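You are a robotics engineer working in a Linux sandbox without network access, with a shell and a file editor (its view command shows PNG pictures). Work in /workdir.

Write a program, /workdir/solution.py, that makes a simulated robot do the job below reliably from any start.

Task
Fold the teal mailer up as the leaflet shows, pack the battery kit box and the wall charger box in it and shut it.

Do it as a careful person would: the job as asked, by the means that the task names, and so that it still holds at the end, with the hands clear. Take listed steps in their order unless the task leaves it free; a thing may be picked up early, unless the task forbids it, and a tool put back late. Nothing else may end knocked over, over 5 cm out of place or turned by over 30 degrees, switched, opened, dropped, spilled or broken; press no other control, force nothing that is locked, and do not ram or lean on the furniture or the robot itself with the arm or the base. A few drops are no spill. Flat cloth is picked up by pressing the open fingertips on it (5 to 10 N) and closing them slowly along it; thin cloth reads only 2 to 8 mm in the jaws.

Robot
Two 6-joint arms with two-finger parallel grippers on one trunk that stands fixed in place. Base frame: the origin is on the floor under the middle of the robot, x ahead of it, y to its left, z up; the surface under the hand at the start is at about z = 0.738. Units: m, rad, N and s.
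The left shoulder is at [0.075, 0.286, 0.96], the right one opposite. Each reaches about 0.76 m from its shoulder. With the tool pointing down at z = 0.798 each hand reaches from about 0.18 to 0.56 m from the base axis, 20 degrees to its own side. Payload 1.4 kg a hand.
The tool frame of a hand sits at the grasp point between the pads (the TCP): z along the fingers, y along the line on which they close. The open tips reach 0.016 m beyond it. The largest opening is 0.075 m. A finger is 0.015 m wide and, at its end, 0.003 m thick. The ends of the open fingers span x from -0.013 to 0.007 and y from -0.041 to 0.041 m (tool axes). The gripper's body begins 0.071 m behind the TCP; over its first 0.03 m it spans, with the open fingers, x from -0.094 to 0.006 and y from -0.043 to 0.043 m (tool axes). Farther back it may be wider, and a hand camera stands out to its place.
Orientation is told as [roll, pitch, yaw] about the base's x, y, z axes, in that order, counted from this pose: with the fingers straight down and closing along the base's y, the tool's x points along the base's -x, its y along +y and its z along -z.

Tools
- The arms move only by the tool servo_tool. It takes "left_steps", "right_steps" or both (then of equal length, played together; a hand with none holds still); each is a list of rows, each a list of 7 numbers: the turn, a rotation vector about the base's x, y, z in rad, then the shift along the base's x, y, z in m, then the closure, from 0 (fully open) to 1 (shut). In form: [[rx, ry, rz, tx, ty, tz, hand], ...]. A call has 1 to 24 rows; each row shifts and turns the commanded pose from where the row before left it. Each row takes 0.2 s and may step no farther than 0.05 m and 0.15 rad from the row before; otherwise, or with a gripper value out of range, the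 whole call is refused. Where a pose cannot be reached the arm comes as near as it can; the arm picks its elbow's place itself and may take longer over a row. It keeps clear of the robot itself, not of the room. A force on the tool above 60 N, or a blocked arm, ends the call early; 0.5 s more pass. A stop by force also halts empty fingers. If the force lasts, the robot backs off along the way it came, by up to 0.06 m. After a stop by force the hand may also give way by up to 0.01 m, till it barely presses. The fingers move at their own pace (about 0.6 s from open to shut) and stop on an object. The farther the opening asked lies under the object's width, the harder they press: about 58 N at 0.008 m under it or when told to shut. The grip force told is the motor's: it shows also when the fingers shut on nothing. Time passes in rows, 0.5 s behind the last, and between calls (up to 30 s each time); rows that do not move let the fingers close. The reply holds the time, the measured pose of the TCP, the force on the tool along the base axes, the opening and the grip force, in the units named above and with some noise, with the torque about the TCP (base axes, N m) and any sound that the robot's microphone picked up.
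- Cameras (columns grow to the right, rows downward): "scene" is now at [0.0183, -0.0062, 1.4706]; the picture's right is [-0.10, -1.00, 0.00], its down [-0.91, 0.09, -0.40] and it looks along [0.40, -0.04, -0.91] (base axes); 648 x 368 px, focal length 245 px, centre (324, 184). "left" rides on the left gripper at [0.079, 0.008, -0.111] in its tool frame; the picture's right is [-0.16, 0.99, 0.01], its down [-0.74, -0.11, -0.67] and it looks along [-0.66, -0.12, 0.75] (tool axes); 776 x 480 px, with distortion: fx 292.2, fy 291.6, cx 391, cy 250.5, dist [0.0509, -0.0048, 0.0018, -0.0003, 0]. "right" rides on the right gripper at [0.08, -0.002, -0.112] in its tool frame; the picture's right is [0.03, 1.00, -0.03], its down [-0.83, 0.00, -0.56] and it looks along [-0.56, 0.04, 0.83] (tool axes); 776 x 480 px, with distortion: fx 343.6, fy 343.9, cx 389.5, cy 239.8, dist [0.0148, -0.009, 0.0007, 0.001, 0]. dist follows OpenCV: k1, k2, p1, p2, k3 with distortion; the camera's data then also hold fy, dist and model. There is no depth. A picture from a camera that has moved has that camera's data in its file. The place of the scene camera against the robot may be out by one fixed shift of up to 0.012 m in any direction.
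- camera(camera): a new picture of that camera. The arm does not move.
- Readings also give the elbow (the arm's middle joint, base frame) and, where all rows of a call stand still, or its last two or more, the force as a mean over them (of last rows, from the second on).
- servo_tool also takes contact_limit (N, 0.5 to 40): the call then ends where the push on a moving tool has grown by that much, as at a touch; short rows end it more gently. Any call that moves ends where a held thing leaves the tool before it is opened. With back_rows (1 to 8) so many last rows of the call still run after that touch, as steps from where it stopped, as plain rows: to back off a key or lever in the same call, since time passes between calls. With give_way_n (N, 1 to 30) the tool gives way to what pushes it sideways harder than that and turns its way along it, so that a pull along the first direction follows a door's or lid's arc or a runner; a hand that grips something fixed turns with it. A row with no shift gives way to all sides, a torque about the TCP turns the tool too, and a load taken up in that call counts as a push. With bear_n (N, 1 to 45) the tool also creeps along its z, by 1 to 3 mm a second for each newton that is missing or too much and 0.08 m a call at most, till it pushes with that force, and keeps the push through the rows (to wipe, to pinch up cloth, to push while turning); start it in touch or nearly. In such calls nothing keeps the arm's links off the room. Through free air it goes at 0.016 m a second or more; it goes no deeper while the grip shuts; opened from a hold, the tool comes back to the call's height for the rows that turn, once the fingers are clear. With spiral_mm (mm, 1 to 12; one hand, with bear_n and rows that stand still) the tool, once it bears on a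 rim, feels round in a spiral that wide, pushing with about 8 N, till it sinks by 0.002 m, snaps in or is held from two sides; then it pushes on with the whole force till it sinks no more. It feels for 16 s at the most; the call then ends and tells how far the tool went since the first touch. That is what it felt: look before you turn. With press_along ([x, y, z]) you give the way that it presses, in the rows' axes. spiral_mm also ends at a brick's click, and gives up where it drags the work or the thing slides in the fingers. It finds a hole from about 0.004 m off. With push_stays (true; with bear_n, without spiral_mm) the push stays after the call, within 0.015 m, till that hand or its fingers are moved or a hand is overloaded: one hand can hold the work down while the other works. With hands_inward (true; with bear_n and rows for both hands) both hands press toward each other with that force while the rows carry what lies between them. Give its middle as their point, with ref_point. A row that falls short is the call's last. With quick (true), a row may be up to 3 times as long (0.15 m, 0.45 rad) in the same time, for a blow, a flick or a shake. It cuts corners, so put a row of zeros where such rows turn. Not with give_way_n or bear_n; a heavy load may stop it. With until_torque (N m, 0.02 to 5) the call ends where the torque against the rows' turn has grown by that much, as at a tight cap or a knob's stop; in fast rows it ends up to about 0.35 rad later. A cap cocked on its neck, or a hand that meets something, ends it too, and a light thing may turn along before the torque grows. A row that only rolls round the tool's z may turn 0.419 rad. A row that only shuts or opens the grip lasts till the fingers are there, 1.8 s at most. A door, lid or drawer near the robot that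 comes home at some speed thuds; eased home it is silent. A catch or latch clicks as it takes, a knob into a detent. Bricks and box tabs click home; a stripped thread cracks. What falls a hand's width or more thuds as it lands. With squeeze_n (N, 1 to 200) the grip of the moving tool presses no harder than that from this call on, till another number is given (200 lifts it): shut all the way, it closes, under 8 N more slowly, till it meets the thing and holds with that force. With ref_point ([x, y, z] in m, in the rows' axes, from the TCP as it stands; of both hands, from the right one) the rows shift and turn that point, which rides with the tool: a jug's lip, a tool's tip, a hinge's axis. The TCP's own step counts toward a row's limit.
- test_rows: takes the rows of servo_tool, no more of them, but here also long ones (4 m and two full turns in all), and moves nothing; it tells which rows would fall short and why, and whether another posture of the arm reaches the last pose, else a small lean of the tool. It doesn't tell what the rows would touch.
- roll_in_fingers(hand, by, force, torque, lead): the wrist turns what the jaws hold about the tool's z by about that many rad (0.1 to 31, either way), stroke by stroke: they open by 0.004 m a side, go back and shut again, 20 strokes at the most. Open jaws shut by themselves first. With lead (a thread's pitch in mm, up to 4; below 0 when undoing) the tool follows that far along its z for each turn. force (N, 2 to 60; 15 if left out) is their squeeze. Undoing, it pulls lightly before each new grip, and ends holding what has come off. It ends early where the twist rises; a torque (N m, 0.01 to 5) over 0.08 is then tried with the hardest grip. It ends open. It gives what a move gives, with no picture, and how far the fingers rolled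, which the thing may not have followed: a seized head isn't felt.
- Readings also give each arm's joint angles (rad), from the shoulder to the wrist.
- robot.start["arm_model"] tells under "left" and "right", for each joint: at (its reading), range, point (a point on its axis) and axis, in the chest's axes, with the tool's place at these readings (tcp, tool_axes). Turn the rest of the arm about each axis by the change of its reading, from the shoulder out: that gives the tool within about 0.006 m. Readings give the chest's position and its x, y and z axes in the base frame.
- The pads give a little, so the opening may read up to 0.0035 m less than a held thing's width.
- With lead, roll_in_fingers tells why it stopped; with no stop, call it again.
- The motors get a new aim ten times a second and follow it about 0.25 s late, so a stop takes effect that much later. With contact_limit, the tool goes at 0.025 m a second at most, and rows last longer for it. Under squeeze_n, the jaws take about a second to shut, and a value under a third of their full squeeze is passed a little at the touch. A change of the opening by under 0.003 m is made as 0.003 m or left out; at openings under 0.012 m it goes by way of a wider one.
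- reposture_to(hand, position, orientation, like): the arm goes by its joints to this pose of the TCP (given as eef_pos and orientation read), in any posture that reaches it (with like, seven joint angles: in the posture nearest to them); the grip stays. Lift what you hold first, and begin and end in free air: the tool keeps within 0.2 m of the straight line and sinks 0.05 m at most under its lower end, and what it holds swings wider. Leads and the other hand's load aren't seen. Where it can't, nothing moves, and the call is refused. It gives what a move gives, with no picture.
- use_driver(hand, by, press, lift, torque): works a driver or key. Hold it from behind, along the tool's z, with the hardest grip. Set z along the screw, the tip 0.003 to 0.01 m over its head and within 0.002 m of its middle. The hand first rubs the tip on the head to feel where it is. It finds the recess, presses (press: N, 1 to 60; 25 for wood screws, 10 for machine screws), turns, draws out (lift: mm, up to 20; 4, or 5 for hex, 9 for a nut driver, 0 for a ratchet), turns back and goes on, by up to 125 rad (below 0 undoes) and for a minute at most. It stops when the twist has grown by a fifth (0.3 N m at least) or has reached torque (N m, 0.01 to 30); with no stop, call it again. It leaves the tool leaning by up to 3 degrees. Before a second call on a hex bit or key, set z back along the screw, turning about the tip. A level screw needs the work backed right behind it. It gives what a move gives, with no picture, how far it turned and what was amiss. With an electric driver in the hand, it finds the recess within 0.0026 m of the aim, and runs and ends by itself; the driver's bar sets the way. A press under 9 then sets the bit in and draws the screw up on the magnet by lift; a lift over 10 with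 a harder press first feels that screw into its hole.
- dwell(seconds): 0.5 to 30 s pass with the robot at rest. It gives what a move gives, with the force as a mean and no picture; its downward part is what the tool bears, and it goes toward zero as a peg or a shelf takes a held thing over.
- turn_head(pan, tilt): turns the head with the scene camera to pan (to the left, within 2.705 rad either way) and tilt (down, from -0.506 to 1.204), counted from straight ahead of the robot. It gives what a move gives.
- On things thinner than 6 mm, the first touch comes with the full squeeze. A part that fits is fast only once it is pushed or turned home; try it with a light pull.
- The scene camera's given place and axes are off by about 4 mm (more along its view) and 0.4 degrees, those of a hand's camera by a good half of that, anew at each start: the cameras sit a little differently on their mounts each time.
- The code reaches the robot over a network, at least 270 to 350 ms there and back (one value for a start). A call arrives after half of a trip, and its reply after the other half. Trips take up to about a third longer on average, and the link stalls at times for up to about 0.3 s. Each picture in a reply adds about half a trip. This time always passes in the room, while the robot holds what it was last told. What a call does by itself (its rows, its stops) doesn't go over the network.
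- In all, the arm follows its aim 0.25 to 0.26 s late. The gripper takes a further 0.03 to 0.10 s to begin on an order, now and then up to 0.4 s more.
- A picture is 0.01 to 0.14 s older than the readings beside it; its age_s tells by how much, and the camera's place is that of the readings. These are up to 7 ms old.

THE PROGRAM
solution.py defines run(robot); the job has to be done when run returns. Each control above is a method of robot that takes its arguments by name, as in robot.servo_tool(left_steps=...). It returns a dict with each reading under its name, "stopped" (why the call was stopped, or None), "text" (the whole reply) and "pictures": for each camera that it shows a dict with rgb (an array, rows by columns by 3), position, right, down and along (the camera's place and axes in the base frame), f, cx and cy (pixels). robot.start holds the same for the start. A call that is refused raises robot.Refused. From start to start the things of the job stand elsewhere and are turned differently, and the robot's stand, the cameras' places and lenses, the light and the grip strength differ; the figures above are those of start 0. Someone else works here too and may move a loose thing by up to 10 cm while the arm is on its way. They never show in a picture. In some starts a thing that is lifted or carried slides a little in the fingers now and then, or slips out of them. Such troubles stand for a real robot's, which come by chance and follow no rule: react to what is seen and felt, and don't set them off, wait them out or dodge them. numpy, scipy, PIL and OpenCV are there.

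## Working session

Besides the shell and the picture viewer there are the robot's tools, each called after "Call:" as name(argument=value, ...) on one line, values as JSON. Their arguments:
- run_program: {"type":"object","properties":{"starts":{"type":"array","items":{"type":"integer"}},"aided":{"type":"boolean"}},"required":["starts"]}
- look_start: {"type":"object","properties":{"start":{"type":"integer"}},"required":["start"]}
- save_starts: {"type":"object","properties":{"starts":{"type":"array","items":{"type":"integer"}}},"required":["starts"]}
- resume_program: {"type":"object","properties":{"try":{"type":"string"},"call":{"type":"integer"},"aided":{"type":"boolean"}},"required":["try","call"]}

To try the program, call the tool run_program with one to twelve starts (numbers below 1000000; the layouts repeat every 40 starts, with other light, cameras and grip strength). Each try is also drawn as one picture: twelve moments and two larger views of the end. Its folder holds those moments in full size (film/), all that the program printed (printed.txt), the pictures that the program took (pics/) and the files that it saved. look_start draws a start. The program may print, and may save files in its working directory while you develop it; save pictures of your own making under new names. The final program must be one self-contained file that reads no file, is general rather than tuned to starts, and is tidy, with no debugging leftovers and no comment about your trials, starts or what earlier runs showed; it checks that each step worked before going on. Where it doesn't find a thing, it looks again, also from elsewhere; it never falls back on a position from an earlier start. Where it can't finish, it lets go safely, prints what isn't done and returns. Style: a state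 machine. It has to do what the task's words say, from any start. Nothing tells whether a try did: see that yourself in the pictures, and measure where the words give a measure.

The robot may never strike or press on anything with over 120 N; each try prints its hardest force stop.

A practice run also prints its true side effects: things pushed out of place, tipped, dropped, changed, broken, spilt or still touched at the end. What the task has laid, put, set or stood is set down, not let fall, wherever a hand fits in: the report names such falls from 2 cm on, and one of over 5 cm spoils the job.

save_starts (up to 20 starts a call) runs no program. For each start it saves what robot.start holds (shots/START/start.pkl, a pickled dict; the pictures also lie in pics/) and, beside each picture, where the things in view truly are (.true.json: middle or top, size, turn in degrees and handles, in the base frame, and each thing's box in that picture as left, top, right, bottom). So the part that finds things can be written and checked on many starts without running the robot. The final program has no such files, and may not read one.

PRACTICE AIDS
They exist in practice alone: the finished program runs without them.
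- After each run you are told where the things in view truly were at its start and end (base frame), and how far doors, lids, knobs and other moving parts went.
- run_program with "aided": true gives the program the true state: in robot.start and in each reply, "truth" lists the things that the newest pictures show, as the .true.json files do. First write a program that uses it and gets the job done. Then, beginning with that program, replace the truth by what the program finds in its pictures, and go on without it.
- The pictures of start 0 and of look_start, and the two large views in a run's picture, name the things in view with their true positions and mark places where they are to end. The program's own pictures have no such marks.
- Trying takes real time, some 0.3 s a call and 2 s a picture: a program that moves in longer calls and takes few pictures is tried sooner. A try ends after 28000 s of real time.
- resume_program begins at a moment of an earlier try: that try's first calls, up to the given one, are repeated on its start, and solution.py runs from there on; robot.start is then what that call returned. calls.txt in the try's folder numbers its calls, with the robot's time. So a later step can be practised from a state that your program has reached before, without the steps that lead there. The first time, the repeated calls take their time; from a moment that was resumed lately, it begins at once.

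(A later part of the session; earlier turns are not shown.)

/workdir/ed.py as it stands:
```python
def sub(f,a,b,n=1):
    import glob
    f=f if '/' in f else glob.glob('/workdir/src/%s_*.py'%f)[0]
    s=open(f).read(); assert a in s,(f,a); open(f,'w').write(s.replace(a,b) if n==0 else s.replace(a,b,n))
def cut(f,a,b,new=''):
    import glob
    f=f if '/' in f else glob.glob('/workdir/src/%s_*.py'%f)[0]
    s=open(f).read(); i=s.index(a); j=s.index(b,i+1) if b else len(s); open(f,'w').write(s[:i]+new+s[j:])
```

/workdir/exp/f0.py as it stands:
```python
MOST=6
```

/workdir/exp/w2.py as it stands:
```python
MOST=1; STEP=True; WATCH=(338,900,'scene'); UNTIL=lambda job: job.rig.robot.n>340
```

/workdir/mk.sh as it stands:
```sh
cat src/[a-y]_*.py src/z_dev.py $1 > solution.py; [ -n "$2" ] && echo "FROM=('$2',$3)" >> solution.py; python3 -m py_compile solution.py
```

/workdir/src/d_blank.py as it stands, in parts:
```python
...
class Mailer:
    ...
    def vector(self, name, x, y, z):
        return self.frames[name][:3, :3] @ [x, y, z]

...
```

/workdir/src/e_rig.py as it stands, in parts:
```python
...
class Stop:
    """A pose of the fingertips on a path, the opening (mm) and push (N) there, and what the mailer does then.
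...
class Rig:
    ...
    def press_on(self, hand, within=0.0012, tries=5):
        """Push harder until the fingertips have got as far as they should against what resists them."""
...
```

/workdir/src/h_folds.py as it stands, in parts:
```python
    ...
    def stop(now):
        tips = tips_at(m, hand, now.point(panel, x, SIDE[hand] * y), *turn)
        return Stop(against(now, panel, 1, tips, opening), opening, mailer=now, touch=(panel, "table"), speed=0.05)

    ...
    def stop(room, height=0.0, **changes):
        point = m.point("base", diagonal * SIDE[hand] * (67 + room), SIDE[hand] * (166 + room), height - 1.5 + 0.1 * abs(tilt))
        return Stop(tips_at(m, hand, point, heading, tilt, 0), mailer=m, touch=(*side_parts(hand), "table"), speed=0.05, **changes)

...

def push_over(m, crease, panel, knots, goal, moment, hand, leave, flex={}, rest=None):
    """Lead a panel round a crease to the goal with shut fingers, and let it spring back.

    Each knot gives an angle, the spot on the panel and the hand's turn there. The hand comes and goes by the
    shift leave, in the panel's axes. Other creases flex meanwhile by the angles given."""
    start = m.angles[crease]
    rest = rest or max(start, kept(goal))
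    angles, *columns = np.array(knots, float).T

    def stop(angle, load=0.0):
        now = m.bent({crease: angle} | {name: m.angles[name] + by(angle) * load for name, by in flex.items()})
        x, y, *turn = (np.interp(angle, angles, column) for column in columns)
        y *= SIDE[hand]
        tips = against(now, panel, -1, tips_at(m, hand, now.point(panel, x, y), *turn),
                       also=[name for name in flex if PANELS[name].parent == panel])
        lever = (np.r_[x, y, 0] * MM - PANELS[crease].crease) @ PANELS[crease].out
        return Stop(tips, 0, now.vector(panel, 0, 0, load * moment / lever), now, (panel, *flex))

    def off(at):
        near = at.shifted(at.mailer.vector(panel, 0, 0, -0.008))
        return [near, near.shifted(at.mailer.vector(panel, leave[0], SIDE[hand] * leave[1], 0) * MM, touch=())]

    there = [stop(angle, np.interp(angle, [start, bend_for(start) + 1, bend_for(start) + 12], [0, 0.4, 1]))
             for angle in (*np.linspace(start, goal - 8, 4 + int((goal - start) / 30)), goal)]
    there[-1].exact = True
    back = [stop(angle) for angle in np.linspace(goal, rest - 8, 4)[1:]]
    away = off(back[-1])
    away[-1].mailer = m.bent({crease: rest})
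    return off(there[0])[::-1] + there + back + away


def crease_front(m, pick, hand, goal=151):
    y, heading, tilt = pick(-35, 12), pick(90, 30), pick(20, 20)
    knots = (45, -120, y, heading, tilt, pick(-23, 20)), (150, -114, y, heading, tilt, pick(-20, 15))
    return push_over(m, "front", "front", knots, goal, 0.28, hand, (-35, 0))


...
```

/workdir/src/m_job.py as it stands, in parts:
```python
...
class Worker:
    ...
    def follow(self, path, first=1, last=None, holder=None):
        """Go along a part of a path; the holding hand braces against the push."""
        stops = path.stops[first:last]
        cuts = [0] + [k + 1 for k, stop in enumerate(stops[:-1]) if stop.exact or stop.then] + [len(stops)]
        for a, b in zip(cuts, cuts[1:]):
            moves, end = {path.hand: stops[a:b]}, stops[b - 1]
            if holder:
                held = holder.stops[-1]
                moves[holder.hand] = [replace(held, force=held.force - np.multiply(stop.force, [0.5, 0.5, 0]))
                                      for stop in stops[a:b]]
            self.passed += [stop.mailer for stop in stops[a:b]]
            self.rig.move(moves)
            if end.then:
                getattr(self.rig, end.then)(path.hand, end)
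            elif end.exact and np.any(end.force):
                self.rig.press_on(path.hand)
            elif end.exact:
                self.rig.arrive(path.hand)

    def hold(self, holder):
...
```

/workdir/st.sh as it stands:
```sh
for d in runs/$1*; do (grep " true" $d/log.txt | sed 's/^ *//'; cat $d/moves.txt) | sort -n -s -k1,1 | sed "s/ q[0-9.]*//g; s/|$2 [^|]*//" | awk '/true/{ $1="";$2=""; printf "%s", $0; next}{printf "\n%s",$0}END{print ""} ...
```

Call:
resume_program(try="135_start66", call=334, aided=true)

```text
start 66: the program ran to its end; ended at 769 s after 51 calls; force stops 0; side effects: none; picture: runs/139_start66/film.png
truly, at the start (base frame, m): teal mailer middle [0.434, 0.151, 0.733], turned -73.0 degrees; battery kit box middle [0.323, -0.101, 0.74], turned 169.0 degrees; teal mailer inside top [0.438, 0.153, 0.734], turned -73.0 degrees; wall charger box middle [0.494, -0.211, 0.744], turned 53.0 degrees; lens ring middle [0.442, -0.464, 0.746], turned -93.0 degrees; lens ring middle [0.44, -0.508, 0.746], turned -93.0 degrees; camera module middle [0.445, -0.408, 0.748], turned -93.0 degrees; camera module middle [0.448, -0.363, 0.748], turned -93.0 degrees; sim reader middle [0.499, -0.465, 0.748], turned -93.0 degrees; teal mailer left inner wall middle [0.369, 0.359, 0.733], turned to 0.0 degrees (shut 90.0, open 0.0); loudspeaker middle [0.496, -0.515, 0.747], turned -93.0 degrees; vibration motor middle [0.501, -0.413, 0.748], turned -93.0 degrees; earpiece middle [0.504, -0.366, 0.748], turned -93.0 degrees; teal mailer left wall top middle [0.38, 0.324, 0.733], turned to 0.0 degrees (shut 90.0, open 0.0); parts carrier middle [0.513, -0.445, 0.739], turned -93.0 degrees; teal mailer left front ear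 middle [0.299, 0.25, 0.733], turned to -0.0 degrees (shut 90.0, open 0.0)
truly, at the end (base frame, m): teal mailer middle [0.421, 0.077, 0.733], turned -88.0 degrees; battery kit box middle [0.345, -0.361, 0.74], turned 180.0 degrees; teal mailer inside top [0.425, 0.077, 0.734], turned -88.0 degrees; wall charger box middle [0.32, -0.464, 0.744], turned -90.0 degrees; teal mailer left lid wing middle [0.493, 0.202, 0.867], turned to 1.4 degrees (shut 90.0, open 0.0); teal mailer right lid wing middle [0.501, -0.044, 0.867], turned to 1.5 degrees (shut 90.0, open 0.0); teal mailer tuck flap middle [0.503, 0.079, 0.962], turned to -0.0 degrees (shut 90.0, open 0.0); teal mailer lid middle [0.498, 0.079, 0.866], turned to 1.4 degrees (shut 90.0, open 0.0); teal mailer right front ear middle [0.35, -0.059, 0.766], turned to 19.4 degrees (shut 90.0, open 0.0); teal mailer left back ear middle [0.492, 0.213, 0.765], turned to -11.8 degrees (shut 90.0, open 0.0); teal mailer right back ear middle [0.501, -0.055, 0.765], turned to -11.8 degrees (shut 90.0, open 0.0); teal mailer left front ear middle [0.333, 0.209, 0.761], turned to -0.5 degrees (shut 90.0, open 0.0); teal mailer right outer wall middle [0.426, -0.066, 0.733], turned to 0.0 degrees (shut 90.0, open 0.0); teal mailer right wall top middle [0.427, -0.104, 0.733], turned to 1.0 degrees (shut 90.0, open 0.0); teal mailer left outer wall middle [0.417, 0.22, 0.733], turned to 0.0 degrees (shut 90.0, open 0.0); teal mailer left wall top middle [0.415, 0.257, 0.733], turned to 0.4 degrees (shut 90.0, open 0.0)
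truly, parts that move: teal mailer left inner wall turns from 90 (shut) to 0 (open) degrees: 0 at the start, 0 to 0.5 on the way, 0.3 at the end; teal mailer left wall top turns from 90 (shut) to 0 (open) degrees: 0 at the start, -0.3 to 1 on the way, 0.4 at the end; teal mailer left front ear turns from 90 (shut) to 0 (open) degrees: -0 at the start, -0.5 to -0 on the way, -0.5 at the end; teal mailer left outer wall turns from 90 (shut) to 0 (open) degrees: 0 at the start, 0 to 3.1 on the way, 0 at the end; teal mailer front wall turns from 90 (shut) to 0 (open) degrees: 0 at the start, 0 to 109.6 on the way, 58.3 at the end; teal mailer left back ear turns from 90 (shut) to 0 (open) degrees: 0 at the start, -28.3 to 0.2 on the way, -11.8 at the end; teal mailer back wall turns from 90 (shut) to 0 (open) degrees: -0 at the start, -0 to 148.5 on the way, 85.1 at the end; teal mailer right outer wall turns from 90 (shut) to 0 (open) degrees: 0 at the start, -6.3 to 1.6 on the way, 0 at the end
```

```bash
cd /workdir && sh st.sh 139 l | cut -c1-200 | head -50; grep "^3[34][0-9]" runs/135_start66/moves.txt | sed 's/ q[0-9.]*//g' | cut -c1-140; ls runs/139_start66/pics | grep png | tr '\n' ' '
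```

```text
339 |r -124,31,16 e-1.0,-2.0,-0.8 F-1,-3,1 p0,0,0 w0.0  @486,78,733/1 lBE=-12
341 |r -119,29,21 e-0.5,-2.8,-1.0 F-0,1,-3 p0,0,0 w0.0  @486,78,733/1 lBE=-12
343 |r -104,31,38 e-1.7,-2.1,-2.0 F-1,0,-3 p1,0,0 w0.0  @486,78,733/1 F=57 lBE=-12
345 |r -88,31,47 e-2.7,-2.2,-2.5 F-4,-3,0 p1,0,0 w0.0  @486,78,733/1 F=72 lBE=-12
347 |r -73,30,50 e-4.3,-2.3,-1.1 F-6,-4,1 p3,0,-0 w0.0  @486,78,733/1 F=86 lBE=-12 rBE=-12
349 |r -58,32,48 e-3.4,-1.0,-0.8 F-8,-2,3 p5,0,-2 w0.0  @486,78,735/1 F=105 lBE=-12 rBE=-12 rO=-4
351 |r -56,35,40 e-14.4,2.2,-2.1 F-10,-2,4 p5,0,-3 w0.0  @486,78,736/1 F=110 lBE=-12 rBE=-12 rO=-6
353 |r -61,37,24 e-29.7,4.8,-7.9 F-11,-2,7 p4,0,-5 w0.0  @486,78,734/1 F=101 lBE=-12 rBE=-12
355 |r -67,33,6 e-39.9,0.6,-20.3 F-11,-0,5 p3,0,-5 w0.0  @486,78,733/1 F=98 lBE=-12 rBE=-12
357 |r -66,33,6 e-39.2,0.4,-20.2 F-10,-2,5 p3,0,-6 w0.0  @486,78,733/1 F=98 lBE=-12 rBE=-12
359 |r -66,33,7 e-38.9,0.4,-20.1 F-13,-1,6 p4,0,-7 w0.0  @487,78,733/2 F=98 lBE=-12 rBE=-12
361 |r -66,33,7 e-38.8,0.4,-19.9 F-11,-0,6 p4,0,-7 w0.0  @487,79,733/2 F=98 lBE=-12 rBE=-12
363 |r -65,33,7 e-38.2,0.2,-19.7 F-11,1,7 p4,0,-8 w0.0  @487,79,733/2 F=98 lBE=-12 rBE=-12
365 |r -65,33,7 e-37.9,-0.0,-19.9 F-13,-1,10 p5,0,-9 w0.0  @487,79,733/2 F=98 lBE=-12 rBE=-12
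367 |r -64,25,25 e-23.1,-7.4,-17.3 F1,4,-4 p0,0,0 w0.0  @488,79,736/2 F=92 lBE=-12 rBE=-12
369 |r -71,27,40 e-9.7,-5.6,-10.2 F1,3,-3 p0,0,0 w0.0  @488,79,735/2 F=84 lBE=-12 rBE=-12
371 |r -89,28,43 e-4.2,-4.7,-6.1 F2,3,-1 p0,0,0 w0.0  @488,79,733/2 F=69 lBE=-12 rBE=-12
373 |r -95,29,43 e-1.5,-3.3,-4.3 F3,3,-2 p0,0,0 w0.0  @488,79,733/2 F=65 lBE=-12
375 |r -100,34,83 e1.5,1.4,2.0 F0,-1,-2 p0,0,0 w0.0  @488,79,733/2 F=58 lBE=-12
337 |l 14,124,-0 e-8.8,-1.1,-5.3 F2,0,26 p0,0,-28 w0.0
339 |l 15,124,-0 e-8.1,-1.5,-5.5 F1,-1,29 p-1,-0,-28 w0.0 |r -67,37,10 e-39.6,4.3,-17.0 F-11,-1,6 p3,0,-5 w0.0
340 |l 15,124,-0 e-8.1,-1.5,-5.5 F3,0,28 p-1,-0,-28 w0.0 |r -66,36,7 e-39.1,3.0,-19.3 F-11,-0,8 p4,0,-7 w0.0
341 |l 15,124,-0 e-8.0,-1.5,-5.5 F4,-1,27 p-1,-0,-28 w0.0 |r -66,36,8 e-39.0,3.0,-19.1 F-10,0,7 p4,0,-8 w0.0
342 |l 15,124,-0 e-8.0,-1.5,-5.5 F3,0,27 p-1,-0,-28 w0.0 |r -66,35,8 e-38.7,2.8,-19.2 F-13,-1,9 p5,0,-9 w0.0
343 |l 15,124,-0 e-7.9,-1.5,-5.5 F3,-1,26 p-1,-0,-28 w0.0 |r -66,35,7 e-38.5,2.8,-19.3 F-13,-1,10 p5,0,-9 w0.0
344 |l 15,124,-0 e-7.8,-1.5,-5.4 F3,-0,28 p-1,-0,-28 w0.0 |r -66,35,7 e-38.5,2.6,-19.4 F-13,-0,11 p6,0,-10 w0.0
345 |l 14,125,-0 e-8.7,-1.1,-5.3 F1,-0,26 p0,0,-28 w0.0 |r -99,33,83 e2.1,0.1,2.0 F0,0,-1 p0,0,0 w0.0
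346 |l 25,124,41 e1.9,-1.6,1.1 F1,0,-2 p0,0,0 w0.0
384_scene.png 386_scene.png 390_scene.png 392_scene.png 394_scene.png 396_scene.png 398_scene.png 400_scene.png 402_scene.png 404_scene.png 406_scene.png 408_scene.png 410_scene.png 412_scene.png 414_scene.png 416_scene.png 418_scene.png 420_scene.png 422_scene.png 424_scene.png 426_scene.png 428_scene.png 430_scene.png 433_left.png 434_right.png 435_scene.png 
```

```bash
cd /workdir && cat > tmp/e1.py <<'EOF'
from ed import *
sub('h','''flex={}, rest=None):''','''flex={}, rest=None, firm=180):''')
sub('h','''Other creases flex meanwhile by the angles given."""''','''Other creases flex meanwhile by the angles given. From the angle firm on,
    the push is fitted to the card's stiffness at each stop."""''')
sub('h','''        return Stop(tips, 0, now.vector(panel, 0, 0, load * moment / lever), now, (panel, *flex))''',
'''        return Stop(tips, 0, now.vector(panel, 0, 0, load * moment / lever), now, (panel, *flex),
                    exact=angle == goal or (load == 1 and angle > firm))''')
sub('h','''    there[-1].exact = True
''','')
sub('h','''goal, 0.28, hand, (-35, 0))''','''goal, 0.28, hand, (-35, 0), firm=95)''')
sub('m','''        """Go along a part of a path; the holding hand braces against the push."""
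        stops = path.stops[first:last]
''','''        """Go along a part of a path; the holding hand braces against the push. Card that proves stiff is pushed harder."""
        stops = path.stops[first:last]
''')
sub('m','''                self.rig.press_on(path.hand)
''','''                self.rig.press_on(path.hand)
                gain = np.linalg.norm(self.arms[path.hand].push) / np.linalg.norm(end.force)
                stops = [replace(stop, force=np.multiply(stop.force, gain)) for stop in stops]
''')
EOF
python3 - < tmp/e1.py; grep -n "exact" src/h_folds.py | cut -c1-170 | tail -n 14; echo "MOST=1; WATCH=(338,900,'scene'); UNTIL=lambda job: job.rig.robot.n>340" > exp/w2.py; sh mk.sh exp/w2.py 135_start66 334
```

```text
220:                    exact=angle == goal or (load == 1 and angle > firm))
278:    return [around.shifted(0.035 * EZ, exact=True), around, replace(around, opening=0, pause=2),
354:        begin = [around.shifted(-back * around.pose[:3, 2], exact=back == 0.015) for back in (0.05, 0.015, 0)]
358:        begin[:0] = [begin[0].shifted(m.vector(inner, 0, 0, -back), exact=back < 0.02) for back in (0.035, 0.012)]
360:        under = pushed(up, over, 238, 0, exact=True)
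363:        begin = [before.shifted(0.03 * EZ, exact=False), before, under, pushed(0, 44, 228, 1),
400:    return [around.shifted(-0.035 * around.pose[:3, 2], exact=True), around, replace(around, opening=0, pause=2), *shut,
424:    return [*turned, replace(last, pause=0), pushed(102, 4, 16), pushed(108, 4), pushed(goal - 14, 4.5), pushed(goal, 5, exact=True),
439:    return [first.shifted(0.025 * away), first.shifted(0.008 * away, exact=True), first, stop(lid + 3, 80, 1.5, 0.5),
449:            down.shifted(m.vector("base", 0, SIDE[hand] * 0.002, 0.008), exact=True), down, replace(down, force=-16 * EZ)]
485:    return [stop(lid, -30).shifted(below), stop(lid, -8, exact=True).shifted(below), stop(lid, 18).shifted(below),
496:    return [around.shifted(0.05 * EZ), around.shifted(0.032 * EZ, exact=True), replace(around, exact=True),
507:    return [first.shifted(0.06 * EZ + 0.02 * way), first.shifted(0.028 * EZ, exact=True), first, last,
521:    return [first.shifted(0.045 * EZ), first.shifted(0.02 * EZ, exact=True), replace(first, then="steady"),
```

Call:
resume_program(try="135_start66", call=334, aided=true)

```text
start 66: the program ran to its end; ended at 758 s after 31 calls; force stops 0; side effects: none; picture: runs/140_start66/film.png
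truly, at the start (base frame, m): teal mailer middle [0.434, 0.151, 0.733], turned -73.0 degrees; battery kit box middle [0.323, -0.101, 0.74], turned 169.0 degrees; teal mailer inside top [0.438, 0.153, 0.734], turned -73.0 degrees; wall charger box middle [0.494, -0.211, 0.744], turned 53.0 degrees; lens ring middle [0.442, -0.464, 0.746], turned -93.0 degrees; lens ring middle [0.44, -0.508, 0.746], turned -93.0 degrees; camera module middle [0.445, -0.408, 0.748], turned -93.0 degrees; camera module middle [0.448, -0.363, 0.748], turned -93.0 degrees; sim reader middle [0.499, -0.465, 0.748], turned -93.0 degrees; teal mailer left inner wall middle [0.369, 0.359, 0.733], turned to 0.0 degrees (shut 90.0, open 0.0); loudspeaker middle [0.496, -0.515, 0.747], turned -93.0 degrees; vibration motor middle [0.501, -0.413, 0.748], turned -93.0 degrees; earpiece middle [0.504, -0.366, 0.748], turned -93.0 degrees; teal mailer left wall top middle [0.38, 0.324, 0.733], turned to 0.0 degrees (shut 90.0, open 0.0); parts carrier middle [0.513, -0.445, 0.739], turned -93.0 degrees; teal mailer left front ear middle [0.299, 0.25, 0.733], turned to -0.0 degrees (shut 90.0, open 0.0)
truly, at the end (base frame, m): teal mailer middle [0.42, 0.077, 0.733], turned -89.0 degrees; battery kit box middle [0.345, -0.361, 0.74], turned 180.0 degrees; teal mailer inside top [0.424, 0.077, 0.734], turned -89.0 degrees; wall charger box middle [0.32, -0.464, 0.744], turned -90.0 degrees; teal mailer left lid wing middle [0.492, 0.202, 0.867], turned to 1.4 degrees (shut 90.0, open 0.0); teal mailer right lid wing middle [0.498, -0.044, 0.867], turned to 1.5 degrees (shut 90.0, open 0.0); teal mailer tuck flap middle [0.502, 0.079, 0.962], turned to -0.0 degrees (shut 90.0, open 0.0);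 teal mailer lid middle [0.496, 0.079, 0.866], turned to 1.4 degrees (shut 90.0, open 0.0); teal mailer left back ear middle [0.492, 0.213, 0.765], turned to -11.8 degrees (shut 90.0, open 0.0); teal mailer right front ear middle [0.348, -0.059, 0.765], turned to -12.1 degrees (shut 90.0, open 0.0); teal mailer right back ear middle [0.498, -0.056, 0.765], turned to -11.8 degrees (shut 90.0, open 0.0); teal mailer left front ear middle [0.34, 0.209, 0.765], turned to -16.4 degrees (shut 90.0, open 0.0); teal mailer right outer wall middle [0.423, -0.066, 0.733], turned to -0.0 degrees (shut 90.0, open 0.0); teal mailer left outer wall middle [0.416, 0.22, 0.733], turned to -0.0 degrees (shut 90.0, open 0.0); teal mailer right wall top middle [0.424, -0.104, 0.733], turned to 1.2 degrees (shut 90.0, open 0.0); teal mailer left wall top middle [0.415, 0.258, 0.733], turned to 0.7 degrees (shut 90.0, open 0.0)
truly, parts that move: teal mailer left inner wall turns from 90 (shut) to 0 (open) degrees: 0 at the start, 0 to 0.3 on the way, 0.3 at the end; teal mailer left wall top turns from 90 (shut) to 0 (open) degrees: 0 at the start, -0.3 to 0.7 on the way, 0.7 at the end; teal mailer left front ear turns from 90 (shut) to 0 (open) degrees: -0 at the start, -34.9 to -0 on the way, -16.4 at the end; teal mailer right lid wing turns from 90 (shut) to 0 (open) degrees: 1.5 at the start, 1.5 to 1.5 on the way, 1.5 at the end; teal mailer left lid wing turns from 90 (shut) to 0 (open) degrees: 1.4 at the start, 1.4 to 1.4 on the way, 1.4 at the end; teal mailer tuck flap turns from 90 (shut) to 0 (open) degrees: -0 at the start, -0 to -0 on the way, -0 at the end; teal mailer lid turns from 90 (shut) to 0 (open) degrees: 1.4 at the start, 1.4 to 1.4 on the way, 1.4 at the end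; teal mailer right back ear turns from 90 (shut) to 0 (open) degrees: -11.8 at the start, -11.8 to -11.8 on the way, -11.8 at the end
```

```bash
cd /workdir && sh st.sh 140 l | sed 's/ [lr]BE=[-0-9]*//g' | cut -c1-200 | head -50
```

```text
339 |r -54,34,48 e0.1,1.5,-0.3 F-8,-2,3 p5,0,-2 w0.0  @486,78,735/1 F=108 rO=-6
341 |r -54,36,41 e-13.3,3.7,-1.0 F-11,-3,7 p5,0,-3 w0.0  @486,78,736/1 F=110 rO=-6
343 |r -53,36,41 e-11.3,3.7,-1.1 F-11,-3,7 p7,0,-5 w0.0  @486,78,736/1 F=113 rO=-7
345 |r -49,37,40 e-7.7,3.8,-1.8 F-12,-3,8 p9,0,-7 w0.0  @486,78,737/1 F=119 rO=-10
347 |r -45,37,39 e-3.7,3.9,-3.2 F-12,-1,8 p11,0,-8 w0.0  @486,78,738/1 F=126 lFE=-4 rO=-11
349 |r -36,35,31 e-5.5,2.0,-1.8 F-13,-2,12 p8,-0,-11 w0.0  @486,78,733/1 F=141 lFE=-8 rFE=-7
351 |r -33,35,27 e-2.2,2.1,-5.4 F-12,-2,12 p9,-0,-12 w0.0  @486,78,733/1 F=146 lFE=-21 rFE=-23
353 |r -32,35,26 e-5.3,2.6,-0.9 F-12,-3,16 p7,0,-13 w0.0  @486,78,733/1 F=149 lFE=-28 rFE=-29
355 |r -31,35,25 e-4.5,2.6,-2.0 F-11,0,15 p8,0,-14 w0.0  @486,78,733/1 F=150 lFE=-35 rFE=-35
357 |r -101,33,81 e0.4,0.4,-0.3 F0,-1,-2 p0,0,0 w0.0  @486,78,733/1 F=87 lFE=-16 rFE=-12
```

```bash
cd /workdir && sed -i 's/def crease_front(m, pick, hand, goal=151)/def crease_front(m, pick, hand, goal=150)/' src/h_folds.py && sh mk.sh exp/f0.py
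```

```text
(no output)
```

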